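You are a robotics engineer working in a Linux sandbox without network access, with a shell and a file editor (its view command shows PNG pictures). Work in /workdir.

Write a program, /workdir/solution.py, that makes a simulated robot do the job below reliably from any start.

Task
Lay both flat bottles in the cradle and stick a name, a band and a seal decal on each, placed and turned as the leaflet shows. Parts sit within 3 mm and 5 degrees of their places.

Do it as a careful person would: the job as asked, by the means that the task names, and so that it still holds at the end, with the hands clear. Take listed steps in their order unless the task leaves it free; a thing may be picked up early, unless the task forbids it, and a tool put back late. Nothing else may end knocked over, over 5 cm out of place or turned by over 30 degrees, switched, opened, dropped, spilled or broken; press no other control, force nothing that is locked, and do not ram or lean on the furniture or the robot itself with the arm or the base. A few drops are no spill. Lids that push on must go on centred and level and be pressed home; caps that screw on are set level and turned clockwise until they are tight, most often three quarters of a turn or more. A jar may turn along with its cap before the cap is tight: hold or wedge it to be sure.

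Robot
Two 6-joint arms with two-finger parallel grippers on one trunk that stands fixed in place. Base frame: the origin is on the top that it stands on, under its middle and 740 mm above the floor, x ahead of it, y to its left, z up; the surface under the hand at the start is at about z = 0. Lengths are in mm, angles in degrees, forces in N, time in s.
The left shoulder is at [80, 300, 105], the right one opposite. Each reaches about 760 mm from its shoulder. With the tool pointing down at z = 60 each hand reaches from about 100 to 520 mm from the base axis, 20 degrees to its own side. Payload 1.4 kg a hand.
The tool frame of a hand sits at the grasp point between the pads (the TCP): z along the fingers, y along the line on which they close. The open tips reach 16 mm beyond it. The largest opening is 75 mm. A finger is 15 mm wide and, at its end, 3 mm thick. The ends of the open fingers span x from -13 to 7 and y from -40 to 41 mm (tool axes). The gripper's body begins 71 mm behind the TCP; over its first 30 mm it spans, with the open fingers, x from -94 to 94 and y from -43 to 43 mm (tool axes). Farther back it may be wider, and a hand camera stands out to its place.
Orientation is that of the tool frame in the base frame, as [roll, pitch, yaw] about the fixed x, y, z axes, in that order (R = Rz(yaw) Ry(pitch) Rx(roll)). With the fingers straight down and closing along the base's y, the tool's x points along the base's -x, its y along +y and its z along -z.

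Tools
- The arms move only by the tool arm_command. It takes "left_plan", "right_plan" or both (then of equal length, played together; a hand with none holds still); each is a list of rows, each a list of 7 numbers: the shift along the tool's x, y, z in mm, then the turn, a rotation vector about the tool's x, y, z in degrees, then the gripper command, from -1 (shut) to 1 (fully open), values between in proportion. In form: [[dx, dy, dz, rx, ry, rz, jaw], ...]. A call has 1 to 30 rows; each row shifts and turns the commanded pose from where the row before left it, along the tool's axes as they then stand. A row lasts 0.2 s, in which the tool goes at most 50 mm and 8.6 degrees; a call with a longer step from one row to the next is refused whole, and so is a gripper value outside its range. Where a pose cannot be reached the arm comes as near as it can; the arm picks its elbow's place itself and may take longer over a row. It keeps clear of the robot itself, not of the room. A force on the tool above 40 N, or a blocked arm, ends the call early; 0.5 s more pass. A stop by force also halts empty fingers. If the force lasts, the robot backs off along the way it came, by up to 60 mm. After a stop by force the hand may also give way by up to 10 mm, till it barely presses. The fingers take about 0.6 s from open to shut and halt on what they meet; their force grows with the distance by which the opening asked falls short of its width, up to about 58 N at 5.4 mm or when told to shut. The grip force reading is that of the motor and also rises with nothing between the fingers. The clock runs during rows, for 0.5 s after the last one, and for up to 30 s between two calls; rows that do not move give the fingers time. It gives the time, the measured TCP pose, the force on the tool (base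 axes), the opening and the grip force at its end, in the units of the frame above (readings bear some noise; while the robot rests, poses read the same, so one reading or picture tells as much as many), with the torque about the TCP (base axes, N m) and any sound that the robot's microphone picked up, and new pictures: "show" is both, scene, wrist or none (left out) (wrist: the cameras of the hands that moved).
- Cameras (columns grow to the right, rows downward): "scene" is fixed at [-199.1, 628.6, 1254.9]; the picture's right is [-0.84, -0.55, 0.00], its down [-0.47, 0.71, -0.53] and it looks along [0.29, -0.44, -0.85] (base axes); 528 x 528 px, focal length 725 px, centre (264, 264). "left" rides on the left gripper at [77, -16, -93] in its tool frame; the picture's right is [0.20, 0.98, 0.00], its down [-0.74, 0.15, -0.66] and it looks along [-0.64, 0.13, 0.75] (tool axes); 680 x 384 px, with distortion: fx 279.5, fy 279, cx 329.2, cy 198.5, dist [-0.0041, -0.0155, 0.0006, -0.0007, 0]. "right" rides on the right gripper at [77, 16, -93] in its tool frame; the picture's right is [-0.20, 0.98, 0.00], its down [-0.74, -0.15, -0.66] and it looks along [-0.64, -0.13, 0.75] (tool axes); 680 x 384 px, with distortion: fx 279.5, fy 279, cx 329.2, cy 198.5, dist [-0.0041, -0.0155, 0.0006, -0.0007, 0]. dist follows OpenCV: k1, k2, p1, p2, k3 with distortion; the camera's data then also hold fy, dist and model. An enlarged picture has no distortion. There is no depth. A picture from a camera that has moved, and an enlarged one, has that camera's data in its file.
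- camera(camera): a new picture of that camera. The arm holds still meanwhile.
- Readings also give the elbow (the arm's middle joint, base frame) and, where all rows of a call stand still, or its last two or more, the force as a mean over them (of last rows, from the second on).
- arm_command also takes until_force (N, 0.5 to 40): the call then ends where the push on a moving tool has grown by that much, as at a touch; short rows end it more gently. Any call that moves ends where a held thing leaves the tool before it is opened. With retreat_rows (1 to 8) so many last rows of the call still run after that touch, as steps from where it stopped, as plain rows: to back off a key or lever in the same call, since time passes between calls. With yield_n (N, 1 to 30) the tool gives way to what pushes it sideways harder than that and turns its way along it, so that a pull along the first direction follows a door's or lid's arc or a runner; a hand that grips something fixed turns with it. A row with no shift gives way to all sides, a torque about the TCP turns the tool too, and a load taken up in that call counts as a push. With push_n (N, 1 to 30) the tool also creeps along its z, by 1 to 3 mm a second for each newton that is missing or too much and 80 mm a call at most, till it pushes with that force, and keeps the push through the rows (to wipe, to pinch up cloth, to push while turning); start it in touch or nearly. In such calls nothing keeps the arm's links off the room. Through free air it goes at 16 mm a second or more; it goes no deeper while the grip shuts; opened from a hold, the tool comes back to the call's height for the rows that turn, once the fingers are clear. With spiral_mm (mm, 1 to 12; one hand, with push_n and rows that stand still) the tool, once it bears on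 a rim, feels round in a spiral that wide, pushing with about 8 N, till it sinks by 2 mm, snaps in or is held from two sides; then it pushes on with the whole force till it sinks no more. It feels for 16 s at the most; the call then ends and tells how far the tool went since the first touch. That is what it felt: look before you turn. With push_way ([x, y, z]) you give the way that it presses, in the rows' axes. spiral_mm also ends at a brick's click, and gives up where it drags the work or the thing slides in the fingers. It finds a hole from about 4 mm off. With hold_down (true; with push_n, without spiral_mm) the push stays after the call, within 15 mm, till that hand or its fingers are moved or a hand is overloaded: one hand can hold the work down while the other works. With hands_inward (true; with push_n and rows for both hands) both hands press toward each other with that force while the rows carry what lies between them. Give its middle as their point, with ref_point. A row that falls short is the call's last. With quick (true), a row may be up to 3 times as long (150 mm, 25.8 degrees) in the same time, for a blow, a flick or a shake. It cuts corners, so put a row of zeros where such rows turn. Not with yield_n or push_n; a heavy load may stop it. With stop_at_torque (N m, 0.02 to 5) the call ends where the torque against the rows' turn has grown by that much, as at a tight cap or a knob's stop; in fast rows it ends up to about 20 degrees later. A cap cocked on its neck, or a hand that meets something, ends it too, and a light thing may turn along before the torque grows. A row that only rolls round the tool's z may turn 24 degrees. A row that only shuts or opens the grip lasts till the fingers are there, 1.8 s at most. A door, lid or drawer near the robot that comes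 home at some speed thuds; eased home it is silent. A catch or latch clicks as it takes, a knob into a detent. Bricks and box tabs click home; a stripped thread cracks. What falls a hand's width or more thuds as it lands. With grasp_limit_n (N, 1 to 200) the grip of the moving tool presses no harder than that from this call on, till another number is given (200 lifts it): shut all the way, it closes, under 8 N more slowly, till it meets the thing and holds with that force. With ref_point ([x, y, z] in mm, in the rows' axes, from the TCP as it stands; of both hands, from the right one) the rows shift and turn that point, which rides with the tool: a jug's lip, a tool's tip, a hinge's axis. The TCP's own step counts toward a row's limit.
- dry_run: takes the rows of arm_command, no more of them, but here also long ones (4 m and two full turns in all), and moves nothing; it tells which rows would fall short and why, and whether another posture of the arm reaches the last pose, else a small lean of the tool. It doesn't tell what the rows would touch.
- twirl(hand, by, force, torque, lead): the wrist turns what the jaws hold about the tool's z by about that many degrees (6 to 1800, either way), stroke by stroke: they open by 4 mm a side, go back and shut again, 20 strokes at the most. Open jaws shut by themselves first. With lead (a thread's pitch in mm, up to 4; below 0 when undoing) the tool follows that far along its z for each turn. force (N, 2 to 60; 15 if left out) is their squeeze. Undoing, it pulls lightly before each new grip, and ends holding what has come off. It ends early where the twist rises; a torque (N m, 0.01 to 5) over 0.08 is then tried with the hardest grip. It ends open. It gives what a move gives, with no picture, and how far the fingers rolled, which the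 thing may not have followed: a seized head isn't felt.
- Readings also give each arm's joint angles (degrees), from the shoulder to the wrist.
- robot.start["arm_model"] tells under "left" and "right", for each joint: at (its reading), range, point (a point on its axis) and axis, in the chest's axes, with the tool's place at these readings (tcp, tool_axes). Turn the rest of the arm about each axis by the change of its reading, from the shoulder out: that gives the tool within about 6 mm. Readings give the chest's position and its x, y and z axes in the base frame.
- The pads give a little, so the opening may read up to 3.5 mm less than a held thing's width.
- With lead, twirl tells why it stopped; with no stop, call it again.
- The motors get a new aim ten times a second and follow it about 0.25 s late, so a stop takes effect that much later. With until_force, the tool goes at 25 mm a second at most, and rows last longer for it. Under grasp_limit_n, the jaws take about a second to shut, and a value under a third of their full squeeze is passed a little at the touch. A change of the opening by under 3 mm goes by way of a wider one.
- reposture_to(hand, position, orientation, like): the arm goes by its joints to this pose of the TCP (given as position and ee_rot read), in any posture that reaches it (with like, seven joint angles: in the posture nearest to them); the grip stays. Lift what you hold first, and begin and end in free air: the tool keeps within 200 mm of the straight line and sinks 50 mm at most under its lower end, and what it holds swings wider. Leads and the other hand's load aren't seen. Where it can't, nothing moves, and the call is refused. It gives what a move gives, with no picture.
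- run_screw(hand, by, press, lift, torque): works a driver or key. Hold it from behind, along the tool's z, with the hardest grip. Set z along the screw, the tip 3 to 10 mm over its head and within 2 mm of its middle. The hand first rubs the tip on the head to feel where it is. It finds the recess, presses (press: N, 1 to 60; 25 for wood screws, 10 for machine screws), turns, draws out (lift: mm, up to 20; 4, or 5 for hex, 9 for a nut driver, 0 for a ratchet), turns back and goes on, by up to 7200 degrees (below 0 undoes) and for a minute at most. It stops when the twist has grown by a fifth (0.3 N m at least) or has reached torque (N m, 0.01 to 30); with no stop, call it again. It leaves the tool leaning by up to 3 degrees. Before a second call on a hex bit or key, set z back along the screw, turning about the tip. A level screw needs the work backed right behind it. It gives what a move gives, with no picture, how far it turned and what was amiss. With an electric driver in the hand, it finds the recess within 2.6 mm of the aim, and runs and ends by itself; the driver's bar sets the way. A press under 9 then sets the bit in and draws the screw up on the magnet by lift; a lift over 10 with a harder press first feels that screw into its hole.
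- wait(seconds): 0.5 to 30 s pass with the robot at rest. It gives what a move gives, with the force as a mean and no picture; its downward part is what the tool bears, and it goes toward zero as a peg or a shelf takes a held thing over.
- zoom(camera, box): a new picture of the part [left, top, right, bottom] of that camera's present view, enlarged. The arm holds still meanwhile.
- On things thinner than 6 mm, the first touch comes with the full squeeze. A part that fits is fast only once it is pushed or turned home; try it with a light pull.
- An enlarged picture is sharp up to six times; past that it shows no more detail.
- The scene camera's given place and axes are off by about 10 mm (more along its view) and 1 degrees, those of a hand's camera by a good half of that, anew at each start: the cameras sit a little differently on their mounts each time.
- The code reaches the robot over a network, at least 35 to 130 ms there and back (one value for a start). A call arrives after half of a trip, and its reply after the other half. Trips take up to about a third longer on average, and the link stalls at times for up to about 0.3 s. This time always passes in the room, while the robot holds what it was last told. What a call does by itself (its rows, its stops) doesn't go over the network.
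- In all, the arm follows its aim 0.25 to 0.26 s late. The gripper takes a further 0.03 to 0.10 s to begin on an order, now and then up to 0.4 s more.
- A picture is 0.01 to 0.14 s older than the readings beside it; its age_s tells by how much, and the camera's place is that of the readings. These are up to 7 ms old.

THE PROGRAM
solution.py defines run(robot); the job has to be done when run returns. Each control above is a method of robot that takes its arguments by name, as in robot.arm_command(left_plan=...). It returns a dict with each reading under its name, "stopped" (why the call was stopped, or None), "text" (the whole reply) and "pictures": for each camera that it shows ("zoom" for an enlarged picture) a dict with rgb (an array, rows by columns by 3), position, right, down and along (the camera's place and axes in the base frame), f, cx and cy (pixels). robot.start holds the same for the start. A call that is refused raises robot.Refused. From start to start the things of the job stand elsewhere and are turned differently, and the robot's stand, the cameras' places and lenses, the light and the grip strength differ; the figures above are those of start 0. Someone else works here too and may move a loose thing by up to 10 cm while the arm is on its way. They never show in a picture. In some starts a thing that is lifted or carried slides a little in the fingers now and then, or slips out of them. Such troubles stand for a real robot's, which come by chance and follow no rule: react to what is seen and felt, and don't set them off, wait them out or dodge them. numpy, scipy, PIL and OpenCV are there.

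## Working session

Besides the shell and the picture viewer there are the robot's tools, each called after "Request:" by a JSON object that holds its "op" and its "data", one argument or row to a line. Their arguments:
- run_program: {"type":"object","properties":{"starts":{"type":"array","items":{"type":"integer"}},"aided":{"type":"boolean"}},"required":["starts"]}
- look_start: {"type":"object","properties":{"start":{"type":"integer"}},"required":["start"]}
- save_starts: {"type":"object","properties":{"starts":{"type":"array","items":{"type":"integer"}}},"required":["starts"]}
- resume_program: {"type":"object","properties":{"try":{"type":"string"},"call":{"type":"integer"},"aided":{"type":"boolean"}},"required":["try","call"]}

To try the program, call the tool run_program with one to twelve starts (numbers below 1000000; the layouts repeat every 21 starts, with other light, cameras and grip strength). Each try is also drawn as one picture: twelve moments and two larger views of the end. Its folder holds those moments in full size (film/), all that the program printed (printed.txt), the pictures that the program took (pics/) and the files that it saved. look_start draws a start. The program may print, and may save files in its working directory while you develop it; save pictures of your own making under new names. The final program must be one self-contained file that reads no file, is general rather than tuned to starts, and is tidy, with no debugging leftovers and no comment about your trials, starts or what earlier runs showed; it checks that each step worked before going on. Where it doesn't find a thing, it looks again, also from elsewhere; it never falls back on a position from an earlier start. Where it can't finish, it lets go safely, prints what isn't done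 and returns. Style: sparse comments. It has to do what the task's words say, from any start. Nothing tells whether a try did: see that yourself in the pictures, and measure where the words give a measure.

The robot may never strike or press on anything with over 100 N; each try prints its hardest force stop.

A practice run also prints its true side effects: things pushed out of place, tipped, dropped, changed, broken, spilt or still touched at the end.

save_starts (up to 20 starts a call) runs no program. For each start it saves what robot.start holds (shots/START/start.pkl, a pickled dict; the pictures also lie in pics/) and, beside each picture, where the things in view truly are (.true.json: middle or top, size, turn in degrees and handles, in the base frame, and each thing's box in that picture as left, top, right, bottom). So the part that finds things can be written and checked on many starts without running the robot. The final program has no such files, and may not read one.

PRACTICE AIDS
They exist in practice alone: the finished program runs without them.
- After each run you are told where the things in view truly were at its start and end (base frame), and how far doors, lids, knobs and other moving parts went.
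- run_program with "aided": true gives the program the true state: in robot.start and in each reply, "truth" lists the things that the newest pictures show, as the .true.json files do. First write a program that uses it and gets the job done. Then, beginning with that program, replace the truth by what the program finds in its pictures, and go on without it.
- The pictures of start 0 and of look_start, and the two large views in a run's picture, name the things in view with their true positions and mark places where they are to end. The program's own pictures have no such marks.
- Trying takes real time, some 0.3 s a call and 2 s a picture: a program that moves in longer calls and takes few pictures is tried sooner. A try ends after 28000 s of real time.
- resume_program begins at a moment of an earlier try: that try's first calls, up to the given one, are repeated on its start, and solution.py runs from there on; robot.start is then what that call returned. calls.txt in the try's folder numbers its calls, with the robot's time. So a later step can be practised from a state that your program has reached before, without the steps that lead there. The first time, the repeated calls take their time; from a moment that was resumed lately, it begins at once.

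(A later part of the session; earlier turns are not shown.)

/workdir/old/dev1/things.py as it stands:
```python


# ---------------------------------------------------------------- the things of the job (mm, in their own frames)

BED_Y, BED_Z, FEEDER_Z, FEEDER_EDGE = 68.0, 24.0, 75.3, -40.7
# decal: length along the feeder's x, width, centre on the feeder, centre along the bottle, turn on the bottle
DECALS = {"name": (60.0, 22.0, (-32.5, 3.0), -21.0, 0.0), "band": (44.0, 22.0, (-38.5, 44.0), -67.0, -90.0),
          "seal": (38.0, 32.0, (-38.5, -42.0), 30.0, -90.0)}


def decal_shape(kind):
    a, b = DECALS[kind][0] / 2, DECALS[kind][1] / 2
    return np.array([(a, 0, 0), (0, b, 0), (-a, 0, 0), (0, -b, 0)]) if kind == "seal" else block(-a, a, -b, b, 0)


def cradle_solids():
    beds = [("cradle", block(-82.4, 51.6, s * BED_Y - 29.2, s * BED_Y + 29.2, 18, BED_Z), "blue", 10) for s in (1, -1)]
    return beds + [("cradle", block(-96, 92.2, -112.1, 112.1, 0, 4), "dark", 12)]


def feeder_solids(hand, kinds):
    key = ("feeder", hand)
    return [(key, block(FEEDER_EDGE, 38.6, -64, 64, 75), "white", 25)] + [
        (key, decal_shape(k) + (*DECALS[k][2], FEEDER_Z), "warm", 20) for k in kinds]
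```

```bash
cd /workdir && cat dev/belief.py dev/things.py dev/cam.py
```

```text
# ---------------------------------------------------------------- where things and hands truly are

Fit = namedtuple("Fit", "x P hits surprise")
MASSES = [(1, (0, 0, 130), 1.3), (2, (-50, 0, 125), 1.0), (3, (-40, 0, 60), 0.45), (4, (0, 0, 0), 0.4),
          (5, (5, 0, 85), 0.7)]


def gravity_torque(hand, q):
    F, s = link_frames(hand, q), SIDE[hand]
    axes = [-s * F[0][:3, 2], F[1][:3, 1], F[2][:3, 1], F[3][:3, 1], -s * F[4][:3, 0], -s * F[5][:3, 2]]
    torque = np.zeros(6)
    for k, centre, mass in MASSES:
        p = apply(F[k], centre)
        for j in range(k + 1):
            d = p - F[j][:3, 3]
            torque[j] += 0.00981 * mass * (d[0] * axes[j][1] - d[1] * axes[j][0])
    return torque


class Stance:
    """An arm as its motors read it; `lag` is command less reading."""

    def __init__(self, hand, q, lag=np.zeros(6), gap=75.0):
        self.hand, self.q, self.gap = hand, q, gap
        self.load, self.push = gravity_torque(hand, q), np.tanh(lag / 0.2)


class Belief:
    """Kalman filter over the arms' errors, the cameras' mounts and the places of things."""

    def __init__(self, mounts):
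        self.mounts, self.at, self.rest, self.known = mounts, {}, {}, set()
        self.x, self.P, self.prior = np.zeros(0), np.zeros((0, 0)), np.zeros(0)
        for h in SIDE:
            self.set((h, "base"), (4, 4, 4, 0.9, 0.9, 0.9))
            self.set((h, "joint"), (1.2, 0.8, 1.0, 1.3, 1.3, 1.3))
            self.set((h, "sag"), (0.01, 0.06, 0.08, 0.3, 0.4, 0.4), (0, 0.06, 0.05, 0.4, 0.4, 0.4))
            self.set((h, "play"), (0.06,) * 6, (-0.14, -0.05, -0.04, -0.06, -0.05, -0.07))
            self.set((h, "mount"), (4, 4, 11, 0.6, 0.6, 0.6))
            self.set((h, "now"), (0.1,) * 6)

    def set(self, key, sigma, value=0.0):
        if key not in self.at:
            n = len(self.x)
            self.at[key] = np.arange(n, n + len(sigma))
            self.x, self.P, self.prior = (np.pad(a, (0, len(sigma))) for a in (self.x, self.P, self.prior))
        i = self.at[key]
        self.x[i], self.P[i], self.P[:, i] = value, 0, 0
        self.P[i, i], self.prior[i] = np.square(sigma), sigma if key[0] in SIDE else 30
        self.known.add(key)

    def doubt(self, keep):
        """Keeps only this share of what the pictures have told, before they are gone through again."""
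        P = np.linalg.inv(keep * np.linalg.inv(self.P) + (1 - keep) * np.diag(self.prior ** -2))
        self.P = (P + P.T) / 2

    def forget(self, key):
        """The states stay in place, unused until the thing is set anew."""
        self.known.discard(key)

    def loosen(self, key, sigma):
        i = self.at[key]
        self.P[i, i] += np.square(sigma)

    def moved(self, hand, degrees):
        """The part of an arm's error that no model covers fades as the arm moves."""
        i, keep = self.at[hand, "now"], math.exp(-degrees / 25) * 0.9
        self.x[i] *= keep
        self.P[i] *= keep
        self.P[:, i] *= keep
        self.P[i, i] += 0.1 ** 2 * (1 - keep ** 2)

    def base(self, hand, x):
        foot = pose(None, (60, 300 * SIDE[hand], 0))
        return foot @ twist(x[self.at[hand, "base"]]) @ inv(foot)

    def bias(self, st, x):
        part = {k: x[self.at[st.hand, k]] for k in ("joint", "sag", "play", "now")}
        return part["joint"] + part["now"] + part["sag"] * st.load + part["play"] * st.push

    def tool(self, st, x=None):
        x = self.x if x is None else x
        return self.base(st.hand, x) @ forward(st.hand, st.q + self.bias(st, x))

    def joints(self, hand, T, lag=np.zeros(6)):
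        """Readings at which the tool is truly at T."""
        q = inverse(hand, inv(self.base(hand, self.x)) @ T)
        return None if q is None else q - self.bias(Stance(hand, q, lag), self.x)

    def mount(self, hand, x=None):
        return self.mounts[hand] @ twist((self.x if x is None else x)[self.at[hand, "mount"]])

    def camera(self, view, x=None):
        return self.tool(view.stance, x) @ self.mount(view.stance.hand, x)

    def thing(self, key, x=None):
        """A lying thing's pose in the room; a held one's pose in the tool's frame."""
        v = (self.x if x is None else x)[self.at[key]]
        return self.rest[key] @ twist(v) if key[0] == "held" else flat_pose(*v, self.rest.get(key, 0.0))

    def seen_from(self, view, key, x=None):
        x = self.x if x is None else x
        if key[0] in ("fingers", "held"):
            T = inv(self.mount(key[1], x))
            return T @ self.thing(key, x) if key[0] == "held" else T
        return inv(self.camera(view, x)) @ self.thing(key, x)

    def slope(self, view, key):
        """How a thing's pose in the camera's frame changes with the state."""
        parts = [key] if key in self.at else []
        parts += [(view.stance.hand, k) for k in ("mount", "base", "joint", "sag", "play", "now")]
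        J, back = np.zeros((6, len(self.x))), inv(self.seen_from(view, key))
        for i in np.concatenate([self.at[k] for k in parts]):
            x = self.x.copy()
            x[i] += 0.01
            D = self.seen_from(view, key, x) @ back
            J[:, i] = np.r_[D[:3, 3], D[2, 1], D[0, 2], D[1, 0]] / 0.01
        return J

    def attach(self, view, key):
        """A thing that was just placed by a picture shares the error of that picture's camera."""
        J, i = self.slope(view, key), self.at[key]
        weight = np.c_[np.eye(3), np.cross(np.eye(3), self.seen_from(view, key)[:3, 3]).T]
        weight = np.r_[weight, np.c_[np.zeros((3, 3)), 60 * np.eye(3)]]
        own, F = weight @ J[:, i], np.eye(len(self.x))
        J[:, i] = 0
        F[i] -= np.linalg.lstsq(own, weight @ J, rcond=None)[0]
        self.P = F @ self.P @ F.T

    def covered(self, view, Q, x=None):
        """Which points, given in the camera's frame, are hidden by fingers, arms or things."""
        boxes = [(self.seen_from(view, key, x) @ T, half) for key, (T, half) in view.screens]
        balls = np.c_[apply(inv(self.camera(view, x)), view.balls[:, :3]), view.balls[:, 3]]
        return (sample(view.mask, view.pixel(Q)) > 0.5) | behind_boxes(Q, boxes) | behind_balls(Q, balls)

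    def contours(self, view, solids, x):
        """For each solid, the points of its outline that should be in sight."""
        out = []
        for solid in solids:
            T = self.seen_from(view, solid.key, x)
            p, normal = outline(view, T, solid.corners)
            ok = p[:, 2] > solid.cut
            if solid.key[0] != "fingers" and len(p):
                ok &= ~self.covered(view, apply(T, p), x)
            if ok.any():
                out.append((solid, p[ok], normal[ok], view.pixel(apply(T, p[ok]))))
        return out

    def gradient(self, view, key, p, normal, x, slopes):
        Q = apply(self.seen_from(view, key, x), p)
        g = np.c_[normal, -(normal * Q[:, :2]).sum(1) / Q[:, 2]] * view.f[0] / Q[:, 2:]
        return view.pixel(Q), np.c_[g, np.cross(Q, g)] @ slopes[key]

    def search(self, view, solids, slopes):
        """Tries out the few ways in which the picture is most uncertain; gives the best state and its roughness."""
        parts = self.contours(view, solids, self.x)
        if sum(len(p) for _, p, _, _ in parts) < 12:
            return self.x, 0.0
        J = np.concatenate([np.stack([self.gradient(view, s.key, p, n * 0 + e, self.x, slopes)[1] for e in np.eye(2)], 1)
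                            for s, p, n, _ in parts])
        root = np.linalg.cholesky(self.P)
        U, S, Vt = np.linalg.svd(J.reshape(-1, len(self.x)) @ root, full_matrices=False)
        spread = S / math.sqrt(len(J))
        n = min(int((spread > 2).sum()), 4)
        if not n:
            return self.x, 3 * spread[0]
        step = max(2.5, (np.prod(6.6 * spread[:n]) / 30000) ** (1 / n))
        z = np.stack(np.meshgrid(*[np.arange(-int(3.3 * s / step), int(3.3 * s / step) + 1) * step / s
                                   for s in spread[:n]]), -1).reshape(-1, n)
        z = z[(z ** 2).sum(1) < 11].astype(np.float32)
        modes, score, k = (U[:, :n] * S[:n]).reshape(-1, 2, n).astype(np.float32), -0.4 * (z ** 2).sum(1), 0
        every = len(J) // 160 + 1
        for solid, p, normal, uv in parts:
            at = uv[::every].astype(np.float32) + np.einsum("nij,hj->hni", modes[k:k + len(p):every], z)
            fall = -(sample(colour_slope(view, solid.colour, 0.6 * step), at) * normal[::every]).sum(2)
            score += np.clip(fall / (2 * solid.least), -0.3, 1).sum(1)
            k += len(p)
        return self.x + root @ Vt[:n].T @ z[np.argmax(score)], 1.5 * step + 3 * spread[n]

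    def fit(self, view, solids):
        """State and covariance that agree with the picture, and for each thing how many of its edge points did."""
        slopes = {k: self.slope(view, k) for k in {s.key for s in solids}}
        x, reach = self.search(view, solids, slopes)
        x, reach, info = x.copy(), min(max(reach, 4.0), 14.0), np.linalg.inv(self.P)
        while True:
            found, hits = [], {}
            for solid, p, normal, uv in self.contours(view, solids, x):
                offset, steep = find_edges(colour_map(view, solid.colour), uv, normal, reach, solid.least)
                good = steep > 0
                found.append((solid.key, p[good], normal[good], (uv + normal * offset[:, None])[good], len(p)))
            for scale in (reach / 2.5, reach / 4, reach / 5):
                H, pull, hits = info.copy(), info @ (x - self.x), {}
                for key, p, normal, edge, tried in found:
                    uv, J = self.gradient(view, key, p, normal, x, slopes)
                    r = ((uv - edge) * normal).sum(1)
                    w = 1 / (1 + (r / scale) ** 2) ** 1.5 / (2.5 * scale) ** 2
                    H += J.T @ (J * w[:, None])
                    pull += J.T @ (w * r)
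                    hits[key] = hits.get(key, 0) + np.array([(np.abs(r) < 1.1).sum(), tried])
                x -= np.linalg.solve(H, pull)
            if reach <= 2.5:
                P = np.linalg.inv(H)
                return Fit(x, (P + P.T) / 2, hits, float((x - self.x) @ info @ (x - self.x)))
            reach = max(2.5, reach * 0.6)


# ---------------------------------------------------------------- the things of the job (mm, in their own frames)

Solid = namedtuple("Solid", "key corners colour least cut", defaults=[-1e9])
Decal = namedtuple("Decal", "length width on_feeder along turn flap")

CRADLE = ("cradle",)
THINGS = [CRADLE] + [(kind, side) for kind in ("feeder", "bottle") for side in SIDE]
BED_Y, BED_Z, LINER_Z, FEEDER_EDGE = 68.0, 24.0, 75.0, -40.7
DECALS = {"name": Decal(60.0, 22.0, (-32.5, 3.0), -21.0, 0.0, 20.0),
          "band": Decal(44.0, 22.0, (-38.5, 44.0), -67.0, -90.0, 14.7),
          "seal": Decal(38.0, 32.0, (-38.5, -42.0), 30.0, -90.0, 12.7)}
FINGER = np.array([(5, 0, 16), (5, 1.8, 16), (-7, 2, 16), (-7, 0, 16),
                   (7, 0, -6), (7, 5.1, -6), (-19.4, 5.8, -6), (-19.4, -1.3, -6)])
# cuts across the bottle's body: place along it, half width, half height, radius of the corners
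BOTTLE_CUTS = [(-87, 26, 14.3, 4.5), (-86, 27.9, 16.1, 6.2), (-84, 28.7, 17, 7), (48, 28.7, 17, 7),
               (55, 26.8, 16.3, 7), (60, 21.8, 14.5, 7), (61.8, 15, 12, 7)]


def bottle_shape(cuts=BOTTLE_CUTS):
    turns = np.radians([0, 30, 60, 90])
    return np.array([(x, s * (w - r + r * math.cos(a)), 17 + t * (h - r + r * math.sin(a)))
                     for x, w, h, r in cuts for a in turns for s in (1, -1) for t in (1, -1)])


BOTTLE = bottle_shape()


def decal_shape(kind):
    a, b = DECALS[kind].length / 2, DECALS[kind].width / 2
    return np.array([(a, 0, 0), (0, b, 0), (-a, 0, 0), (0, -b, 0)]) if kind == "seal" else block(-a, a, -b, b, 0)


def finger_solids(hand, gap):
    return [Solid(("fingers", hand), (FINGER + (0, gap / 2, 0)) * (1, s, 1), "dark", 10, -3.0) for s in (1, -1)]


def cradle_solids(free):
    beds = [Solid(CRADLE, block(-82.4, 51.6, -29.2, 29.2, 18, BED_Z) + (0, SIDE[s] * BED_Y, 0), "blue", 10) for s in free]
    return beds + [Solid(CRADLE, block(-96, 92.2, -112.1, 112.1, 0, 4), "dark", 12)]


def feeder_solids(key, stock):
    return [Solid(key, block(FEEDER_EDGE, 38.6, -64, 64, LINER_Z), "white", 25)] + [
        Solid(key, apply(T, decal_shape(kind)), "warm", 20) for kind, T in stock if kind != "seal"]


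def screens_of(key):
    """Boxes just inside a thing, which hide what lies behind it."""
    here = np.eye(4)
    if key[0] == "feeder":
        return [box(here, (-38, -63, 0), (37, 63, 73))]
    if key[0] != "cradle":
        return [box(here, (-85, -26, 2), (50, 26, 32))]
    guides = [box(here, (x - 9, y - 4, 0), (x + 9, y + 4, 42)) for x in (40, -72) for y in (102, 34, -34, -102)]
    return guides + [box(here, (-92, y - 23, 0), (-85, y + 23, 42)) for y in (BED_Y, -BED_Y)]


# ---------------------------------------------------------------- finding things in a plan view

CELL = 3.0
PLAN = np.stack(np.meshgrid(np.arange(-30, 600, CELL), np.arange(-660, 660, CELL), indexing="ij"), -1)


def plan_view(view, camera, z):
    """How much each cell of a level plane looks red, blue, white or warm: 0 to 1, and where it is in sight."""
    Q = apply(inv(camera), np.dstack([PLAN, np.full(PLAN.shape[:2], z)]))
    uv = view.pixel(Q)
    seen = view.inside(uv) & ((Q[..., :2] ** 2).sum(2) < 2.4 * Q[..., 2] ** 2) & (Q[..., 2] > 0)
    seen &= sample(view.mask, uv) < 0.5
    r, g, b = np.moveaxis(sample(cv2.GaussianBlur(view.rgb.astype(np.float32), (0, 0), 0.9), uv), 2, 0)
    pale = np.minimum(np.minimum(r, g), b)
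    near = seen & (PLAN[..., 0] < 380) & (np.abs(PLAN[..., 1]) < 540) & (np.maximum(r, b) < 1.6 * pale)
    table = np.percentile(pale[near], 55) if near.sum() > 200 else 110.0
    looks = {"red": ((r - np.maximum(g, b)) / (r + 20) - 0.22) / 0.15,
             "blue": ((b - np.maximum(r, g)) / (b + 15) - 0.2) / 0.15,
             "white": (pale / table - 1.15) / 0.25, "warm": ((r - b) / (r + 20) - 0.2) / 0.15}
    return {name: np.clip(v, 0, 1).astype(np.float32) for name, v in looks.items()}, seen


def pattern(kind, stock=()):
    """Level of a thing's top, and rectangles (x0, x1, y0, y1) that must (+) or must not (-) have a look."""
    if kind == "bottle":
        return 24.0, [("red", -1, (-97, 71, -40, 40)), ("red", 1, (-87, 61, -30, 30))]
    if kind == "cradle":
        return BED_Z, [("blue", w, (-82 - e, 52 + e, y - 29 - e, y + 29 + e)) for y in (BED_Y, -BED_Y)
                       for w, e in ((-1, 10), (1, 0))]
    if kind == "leaflet":
        return 2.0, [("white", -1, (-24, 12, -240, 240)), ("white", 1, (0, 18, -210, 210))]
    parts = [("white", -1, (-51, 49, -74, 74)), ("white", 1, (-41, 39, -64, 64))]
    for kind, T in stock:
        corners = apply(T, decal_shape(kind) * (0.5 if kind == "seal" else 1))
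        bounds = (corners[:, 0].min(), corners[:, 0].max(), corners[:, 1].min(), corners[:, 1].max())
        parts += [("white", -2, bounds)] if kind == "seal" else [("white", 0, bounds), ("warm", 2, bounds)]
    return LINER_Z, parts


def best_match(plans, parts, yaws, region):
    """Place (x, y, yaw) where the pattern fits best, and how well, from 0 to 1 for a whole and flawless one."""
    n = int(max(math.hypot(max(map(abs, r[:2])), max(map(abs, r[2:]))) for *_, r in parts) / CELL) + 1
    u, v = np.meshgrid(*[np.arange(-n, n + 1) * CELL] * 2, indexing="ij")
    count = np.maximum(sum(seen for _, seen in plans), 1)
    signs = {name: (sum((2 * looks[name] - 1) * seen for looks, seen in plans) / count).astype(np.float32)
             for name, *_ in parts}
    best = (-1.0, None)
    for yaw in yaws:
        c, s = math.cos(math.radians(yaw)), math.sin(math.radians(yaw))
        x, y = c * u + s * v, c * v - s * u
        kernels = {name: np.zeros(u.shape, np.float32) for name in signs}
        for name, weight, (x0, x1, y0, y1) in parts:
            kernels[name][(x >= x0) & (x <= x1) & (y >= y0) & (y <= y1)] = weight
        score = sum(cv2.filter2D(signs[name], -1, k, borderType=cv2.BORDER_CONSTANT) for name, k in kernels.items())
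        score = np.where(region, score, -1e9) / sum(np.abs(k).sum() for k in kernels.values())
        i = np.unravel_index(np.argmax(score), score.shape)
        best = max(best, (float(score[i]), (*PLAN[i], yaw)), key=lambda b: b[0])
    return best


# ---------------------------------------------------------------- pictures

class View:
    """A picture with its lens; `told` is the camera's pose as the robot reports it."""

    def __init__(self, pic, stance=None):
        self.rgb = np.asarray(pic["rgb"])
        self.f = np.array([pic["f"], pic.get("fy", pic["f"])], float)
        self.c = np.array([pic["cx"], pic["cy"]], float) - 0.5
        self.dist = np.array(pic["dist"], float) if pic.get("dist") is not None else np.zeros(5)
        u, _, vt = np.linalg.svd(np.c_[pic["right"], pic["down"], pic["along"]])
        self.told = pose(u @ vt, pic["position"])
        self.size = np.array(self.rgb.shape[1::-1])
        self.stance, self.maps = stance, {}
        self.mask, self.screens, self.balls = np.zeros(self.rgb.shape[:2], np.float32), [], MAST

    def pixel(self, P):
        """Pixels of points given in the camera's frame."""
        xy = P[..., :2] / np.maximum(P[..., 2:], 1e-3)
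        if self.dist.any():
            k1, k2, p1, p2, k3 = self.dist
            x, y = xy[..., 0], xy[..., 1]
            r2 = np.minimum(x * x + y * y, 2.6)
            k = 1 + r2 * (k1 + r2 * (k2 + r2 * k3))
            xy = np.stack([x * k + 2 * p1 * x * y + p2 * (r2 + 2 * x * x),
                           y * k + p1 * (r2 + 2 * y * y) + 2 * p2 * x * y], -1)
        return xy * self.f + self.c

    def rays(self, uv):
        K = np.array([[self.f[0], 0, self.c[0]], [0, self.f[1], self.c[1]], [0, 0, 1]])
        xy = cv2.undistortPoints(np.asarray(uv, float).reshape(-1, 1, 2), K, self.dist).reshape(-1, 2)
        return np.c_[xy, np.ones(len(xy))]

    def inside(self, uv, edge=1):
        return ((uv >= edge) & (uv <= self.size - 1 - edge)).all(-1)


def sample(img, uv):
    uv = np.asarray(uv, np.float32)
    flat = uv.reshape(-1, 2)
    pad = 1000 - len(flat) % 1000
    grid = np.pad(flat, ((0, pad), (0, 0))).reshape(-1, 1000, 2)
    out = cv2.remap(img, grid, None, cv2.INTER_LINEAR, borderMode=cv2.BORDER_REPLICATE)
    return out.reshape(-1, *img.shape[2:])[:len(flat)].reshape(*uv.shape[:-1], *img.shape[2:])
```

```bash
cd /workdir && cat tmp/l.sh; cat tmp/g.py; ls runs | tail -5; sh tmp/l.sh runs/046_start4 | cut -c1-220 | head -150
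```

```text
d=${1:-$(ls -d runs/* | tail -1)}; grep -v "fit\|settle\|print" $d/log.txt | sed 's/\[(.*//' | cut -c1-150
import sys,cv2,numpy as np,glob
# g.py cols scale files...
n=int(sys.argv[1]); sc=float(sys.argv[2]); fs=sys.argv[3:]
ims=[cv2.resize(cv2.imread(f),None,fx=sc,fy=sc,interpolation=cv2.INTER_AREA if sc<1 else cv2.INTER_CUBIC) for f in fs]
h=max(i.shape[0] for i in ims); w=max(i.shape[1] for i in ims); P=[]
for f,i in zip(fs,ims):
    c=np.zeros((h,w,3),np.uint8); c[:i.shape[0],:i.shape[1]]=i
    cv2.putText(c,f.split('/')[-1][:-4],(3,14),0,0.5,(0,255,255),1); P.append(c)
while len(P)%n: P.append(np.zeros((h,w,3),np.uint8))
cv2.imwrite('/workdir/tmp/a.png',np.vstack([np.hstack(P[k:k+n]) for k in range(0,len(P),n)]))
044_start4
045_start4
046_start12
046_start17
046_start4
14 fingers left 47 47 [ 1.91  3.94 -5.67 -0.21  0.06 -0.3 ]
14   detect ('cradle',) 0.76 (np.float64(150.0), np.float64(-51.0), 0) 
14   detect ('feeder', 'left') 0.78 (np.float64(237.0), np.float64(174.0), -5) 
14   detect ('feeder', 'right') 0.87 (np.float64(288.0), np.float64(-237.0), -10) 
14   detect ('bottle', 'right') 0.7 (np.float64(252.0), np.float64(-468.0), 15) 
14   detect ('bottle', 'left') 0.77 (np.float64(309.0), np.float64(339.0), 10) 
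14   detect ('bottle', 'left') 0.56 (np.float64(312.0), np.float64(345.0), 15) 
23 fingers right 44 45 [-2.36 -0.8  -8.47  0.05 -0.09  0.24]
23 leaflet 0.88 (np.float64(417.0), np.float64(-57.0), 3)
32 fingers right 44 45 [-2.39 -1.82 -8.63 -0.41 -0.07  0.68]
32 fingers left 45 47 [ 0.55  5.3  -6.    0.23  0.56 -0.65]
48 seat error left [144.85 339.03 -26.    12.23]
48 grasp (0.0, Grasp(hand='left', flip=0, lean=0, along=-10))
62 held [ 0.03 -0.01 -0.28  0.02  0.53  0.18]
64 held [-0.74  0.05 -3.62  0.02 -1.31  0.16]
71 held [-0.76  0.04 -3.55 -0.02 -1.29  0.17]
78 held [-0.79  0.03 -3.48 -0.05 -1.29  0.17]
85 held [-0.75  0.01 -3.48 -0.08 -1.25  0.18]
92 seat error left [ 0.93  0.44  0.   -0.08]
95 seat error right [ 102.98 -325.64  -26.     18.41]
95 grasp (0.0, Grasp(hand='right', flip=0, lean=0, along=-10))
108 held [-0.73 -0.03  0.08 -0.01  0.02 -0.  ]
110 held [-0.96  0.03  0.33 -0.11  0.12  0.02]
114 held [-0.98  0.04  0.44 -0.18  0.06  0.02]
121 held [-0.94  0.05  0.51 -0.21  0.02  0.04]
128 held [-0.8   0.04  0.7  -0.22 -0.18  0.06]
136 seat error right [ 0.36  0.42  0.   -0.1 ]
137 CHECKPOINT bottles 137 t 212.3
140 measure ('name', 'left') 0.98 [0.07 0.05 0.12] 2.0 
140 ('name', 'left') (15.46, Pinch(hand='left', flip=0, skew=0, pick=70, lay=65))
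157 spy ready ([197, 182, 78], -94.0, 0) gap 31.3 tip [182.8 186.2  77.3] F [-1.2, -0.1, 0.5]
159 spy shut ([206, 178, 85], -94.0, 1) gap 0.0 tip [185.4 183.1  83.1] F [-0.4, 0.7, 0.9]
159 stand [-0.02  7.78] 7.319324816344973
161 spy peeled ([203, 182, 119], -94.0, 71) gap 0.0 tip [196.5 186.1 135.7] F [-0.6, 0.4, -0.9]
162 measure ('name', 'left') 0.2 [0. 0. 0.] 0.0 
176 measure ('name', 'left') 0.86 [0.23 0.47 0.38] 0.3 
178   bear [0.2, -0.4, 8.4] [-1.6 -0.4 -1.1 -0.1  0.4  0.1]
181 measure ('name', 'left') 0.87 [0.38 0.03 0.17] -0.4 
182 spy down ([154, 8, 69], -90.0, 0) gap 0.0 tip [135.4  11.3  67.6] F [-0.4, -0.7, 1.1]
184 spy open ([153, 8, 69], -90.0, 1) gap 5.9 tip [134.7  11.1  67.7] F [0.3, 0.5, -0.3]
186 spy end ([124, 7, 80], -89.0, 41) gap 5.9 tip [109.6  10.   91.3] F [0.3, -0.6, -0.7]
186 dab left [ 0. -0. -1.] [1.   0.01 0.  ]
190 measure ('name', 'left') 0.44 [ 7.56 -0.34  0.9 ] 2.0 
192   bear [0.0, -2.0, 17.0] [-0.8 -0.1 -0.6  0.1  0.1 -0. ]
195   bear [0.0, -3.0, 15.1] [-2.  -0.3 -0.7 -0.   0.3 -0.1]
198   bear [-0.5, 0.1, 14.3] [-1.4 -0.3 -0.7  0.   0.3 -0.1]
201   bear [-0.5, -1.9, 13.2] [ 0.5 -0.1 -0.6  0.1 -0.1  0. ]
204   bear [0.4, -2.7, 17.7] [ 0.8  0.2 -0.9  0.  -0.1  0.1]
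207 CHECKPOINT nameleft 207 t 319.1
210 measure ('name', 'right') 0.92 [-0.07 -0.12 -0.01] 2.0 
210 ('name', 'right') (np.float64(7.4243622981255735), Pinch(hand='right', flip=1, skew=0, pick=50, lay=65))
228 spy ready ([267, -225, 79], -97.0, 16) gap 20.2 tip [ 255.7 -218.2   79.6] F [-0.1, 0.1, -0.9]
230 spy shut ([268, -225, 82], -98.0, 18) gap 0.0 tip [ 254.2 -218.5   79.8] F [-0.2, -0.4, 0.1]
230 stand [-6.    4.53] 7.331186921706812
232 spy peeled ([266, -225, 112], -98.0, 51) gap 0.0 tip [ 259.5 -218.9  125.8] F [0.3, -0.7, -1.5]
233 measure ('name', 'right') 0.19 [0. 0. 0.] 0.0 
242 measure ('name', 'right') 0.82 [ 0.33 -1.36 -0.21] 1.0 
249 measure ('name', 'right') 0.82 [ 0.3  -1.35 -0.33] 1.1 
256 measure ('name', 'right') 0.83 [ 0.34 -1.34  0.07] 0.9 
263 measure ('name', 'right') 0.82 [-0.43 -1.32 -0.  ] 1.1 
270 measure ('name', 'right') 0.83 [-0.05 -1.36  0.45] 1.0 
277 measure ('name', 'right') 0.83 [0.19 2.62 0.  ] 0.4 
284 measure ('name', 'right') 0.83 [-0.06  2.73  0.18] 0.6 
291 measure ('name', 'right') 0.84 [0.35 2.83 0.07] 0.4 
298 measure ('name', 'right') 0.84 [ 0.11  2.84 -0.25] 0.1 
303 measure ('name', 'right') 0.32 [-0.25 -8.94  0.12] -0.2 
303 TROUBLE ('name', 'right') the decal isn't seen under the fingers
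309 measure ('name', 'right') 0.16 [0. 0. 0.] 0.0 
312 measure ('name', 'right') 0.17 [0. 0. 0.] 0.0 
315 measure ('name', 'right') 0.18 [0. 0. 0.] 0.0 
315 TROUBLE ('name', 'right') the decal is no longer on its feeder
316 CHECKPOINT nameright 316 t 442.2
319 measure ('band', 'left') 0.97 [ 0.05 -0.12  0.1 ] 2.0 
319 ('band', 'left') (9.76, Pinch(hand='left', flip=0, skew=0, pick=70, lay=50))
340 spy ready ([197, 222, 80], -5.0, 10) gap 21.9 tip [183.4 227.6  76.9] F [-0.3, 0.0, 0.3]
342 spy shut ([207, 220, 82], -4.0, 0) gap 0.0 tip [188.9 225.6  85.7] F [0.7, -0.6, 2.7]
342 stand [ 4.08 10.35] 8.329480727722725
344 spy peeled ([202, 222, 108], 4.0, 72) gap 0.0 tip [194.8 226.4 125.3] F [0.8, 0.2, -0.1]
345 measure ('band', 'left') 0.23 [0. 0. 0.] 0.0 
353 measure ('band', 'left') 0.21 [0. 0. 0.] 0.0 
353 TROUBLE ('band', 'left') the decal isn't seen under the fingers
364   detect ('feeder', 'left') 0.68 (np.float64(222.0), np.float64(180.0), 0) 
367 measure ('band', 'left') 0.05 [0. 0. 0.] 0.0 
370 measure ('band', 'left') 0.09 [0. 0. 0.] 0.0 
373 measure ('band', 'left') 0.18 [0. 0. 0.] 0.0 
373 TROUBLE ('band', 'left') the decal is no longer on its feeder
374 CHECKPOINT bandleft 374 t 531.0
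377 measure ('band', 'right') 0.87 [-0.35  0.08 -0.16] 2.0 
377 ('band', 'right') (8.41, Pinch(hand='left', flip=0, skew=-15, pick=50, lay=50))
397 spy ready ([266, -183, 77], -7.0, 0) gap 14.3 tip [ 258.3 -176.4   78.3] F [-0.6, 0.6, 0.1]
399 spy shut ([270, -183, 81], -7.0, 3) gap 0.0 tip [ 259.7 -176.3   82.2] F [0.3, 2.6, -0.1]
399 stand [-1.74  6.93] 6.431960442778929
401 spy peeled ([269, -183, 111], -7.0, 50) gap 0.0 tip [ 263.5 -176.8  122.6] F [-0.3, 1.9, -1.2]
402 measure ('band', 'right') 0.16 [0. 0. 0.] 0.0 
414 measure ('band', 'right') 0.72 [ 1.48 -0.68  0.13] -0.1 
421 measure ('band', 'right') 0.7 [ 0.4  -0.93  0.33] 0.1 
426 measure ('band', 'right') 0.7 [ 0.19 -0.36  0.63] 0.1 
428   bear [-0.2, 1.1, 7.9] [-0.8  2.6 -3.2  0.8  0.  -0. ]
431 measure ('band', 'right') 0.77 [-2.68 -0.86 -1.54] -0.7 
439 measure ('band', 'right') 0.67 [-0.45  0.1   1.23] 1.0 
441   bear [1.1, -0.8, 7.6] [-1.6  2.  -2.8  0.7  0.1 -0.1]
444 measure ('band', 'right') 0.79 [ 2.25 -2.24 -1.02] -1.5 
452 measure ('band', 'right') 0.62 [-0.64  0.47  0.65] 0.7 
454   bear [-0.1, -0.5, 9.5] [ 0.2  1.5 -1.8  0.5 -0.1  0.1]
457 measure ('band', 'right') 0.79 [ 0.7   1.84 -0.11] -0.7 
465 measure ('band', 'right') 0.61 [-0.47  1.27  0.78] 0.7 
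467   bear [-0.8, -0.7, 8.2] [-0.9  2.2 -2.6  0.7 -0.1 -0. ]
470 measure ('band', 'right') 0.77 [-0.37  1.11 -0.35] 0.2 
471 spy down ([102, -133, 66], -90.0, 0) gap 0.0 tip [ 102.2 -114.    64.9] F [0.5, -1.1, 0.6]
473 spy open ([102, -132, 65], -90.0, 2) gap 5.9 tip [ 102.2 -114.1   64.9] F [-0.2, -0.8, 0.9]
475 spy end ([102, -130, 61], -90.0, 0) gap 5.9 tip [102.3 -95.9  92.3] F [0.1, -0.4, -0.4]
475 dab left [ 0.   -0.21 -0.98] [-0.01  0.98 -0.21]
479 measure ('band', 'right') 0.77 [ 1.91  1.02 -0.21] 2.0 
481   bear [-0.4, -1.0, 11.6] [ 0.4  3.2 -3.2  0.9 -0.4 -0.3]
484   bear [0.0, -0.9, 13.5] [ 1.1  2.2 -2.8  0.7 -0.4 -0.1]
487   bear [0.1, 0.9, 11.0] [ 0.3  5.5 -6.   1.5 -0.4 -0.2]
490   bear [-0.3, -0.7, 11.1] [ 0.   2.4 -2.2  0.7 -0.3 -0.3]
493   bear [-0.2, -1.2, 11.8] [-0.4  2.1 -2.4  0.6 -0.2 -0.3]
496 CHECKPOINT bandright 496 t 688.7
499 measure ('seal', 'left') 0.99 [ 0.21 -0.68  0.07] 2.0 
499 ('seal', 'left') (5.41, Pinch(hand='left', flip=0, skew=15, pick=50, lay=50))
515 spy ready ([186, 132, 77], 0.0, 0) gap 13.0 tip [175.1 135.9  77.5] F [0.4, -0.2, -0.2]
517 spy shut ([188, 132, 80], -1.0, 2) gap 0.0 tip [174.6 135.7  80. ] F [-0.5, 0.0, -0.8]
517 stand [-3.4   4.67] 5.7647645420889315
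519 spy peeled ([186, 132, 103], -1.0, 51) gap 0.0 tip [178.3 135.9 112.6] F [0.3, -0.5, -0.6]
520 measure ('seal', 'left') 0.16 [0. 0. 0.] 0.0 
526 TROUBLE bottle not confirmed
535 measure ('seal', 'left') 0.55 [0.71 0.39 0.26] 3.3 
537   bear [-1.6, 1.3, 10.0] [-1.7  0.5 -2.   0.3  0.3 -0.3]
540 measure ('seal', 'left') 0.62 [ 2.64 -0.44 -1.1 ] -0.6 
548 measure ('seal', 'left') 0.54 [ 1.75 -1.11  1.12] 2.4 
555 measure ('seal', 'left') 0.54 [ 1.15 -0.47 -0.  ] 2.7 
562 measure ('seal', 'left') 0.56 [ 1.34 -0.28 -0.11] 2.0 
569 measure ('seal', 'left') 0.55 [ 1.3  -0.42  0.18] 2.5 
576 measure ('seal', 'left') 0.57 [ 1.06 -0.19 -0.03] 2.2 
578   bear [0.2, 0.7, 9.6] [-1.8  0.2 -1.5  0.1  0.3 -0.2]
581 measure ('seal', 'left') 0.62 [ 1.7  -0.16 -0.96] -0.5 
589 measure ('seal', 'left') 0.57 [ 2.89 -1.5   0.1 ] 0.6 
596 measure ('seal', 'left') 0.62 [-2.68  0.06 -0.03] -0.3 
603 measure ('seal', 'left') 0.44 [0.64 0.53 0.22] 3.6 
605   bear [-1.4, 2.4, 10.0] [-1.6  0.6 -2.6  0.3  0.4 -0.2]
608 measure ('seal', 'left') 0.62 [ 1.32  1.13 -0.23] -0.6 
609 spy down ([200, 5, 65], -90.0, 0) gap 0.0 tip [200.6  21.4  64.7] F [-1.9, 1.3, 0.2]
611 spy open ([199, 4, 65], -89.0, 0) gap 5.9 tip [199.8  19.2  66.3] F [0.0, 0.0, 0.2]
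613 spy end ([200, 7, 60], -89.0, 0) gap 5.9 tip [200.9  34.9  92. ] F [-0.3, 0.0, -0.5]
613 dab left [ 0.  0. -1.] [-0.01  1.    0.  ]
617 measure ('seal', 'left') 0.87 [0.67 0.64 0.89] 2.0 
619   bear [0.0, 0.2, 12.1] [ 0.2  1.  -2.9  0.3 -0.3 -0.1]
622   bear [0.9, 0.6, 11.8] [ 1.2  1.3 -2.9  0.4 -0.4 -0.1]
625   bear [0.1, 0.5, 13.3] [ 0.3  0.5 -1.2  0.3 -0.3 -0.1]
```

```bash
cd /workdir && ls runs/046_start4/ov | grep spy | tr '\n' ' '; cd runs/046_start4/ov && python /workdir/tmp/g.py 3 0.75 157spy_ready.jpg 159spy_shut.jpg 161spy_peeled.jpg 182spy_down.jpg 184spy_open.jpg 186spy_end.jpg 228spy_ready.jpg 230spy_shut.jpg 232spy_peeled.jpg
```

```text
157spy_ready.jpg 159spy_shut.jpg 161spy_peeled.jpg 182spy_down.jpg 184spy_open.jpg 186spy_end.jpg 228spy_ready.jpg 230spy_shut.jpg 232spy_peeled.jpg 340spy_ready.jpg 342spy_shut.jpg 344spy_peeled.jpg 397spy_ready.jpg 399spy_shut.jpg 401spy_peeled.jpg 471spy_down.jpg 473spy_open.jpg 475spy_end.jpg 515spy_ready.jpg 517spy_shut.jpg 519spy_peeled.jpg 609spy_down.jpg 611spy_open.jpg 613spy_end.jpg 656spy_ready.jpg 658spy_shut.jpg 660spy_peeled.jpg 682spy_ready.jpg 684spy_shut.jpg 686spy_peeled.jpg 718spy_down.jpg 720spy_open.jpg 722spy_end.jpg 
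```

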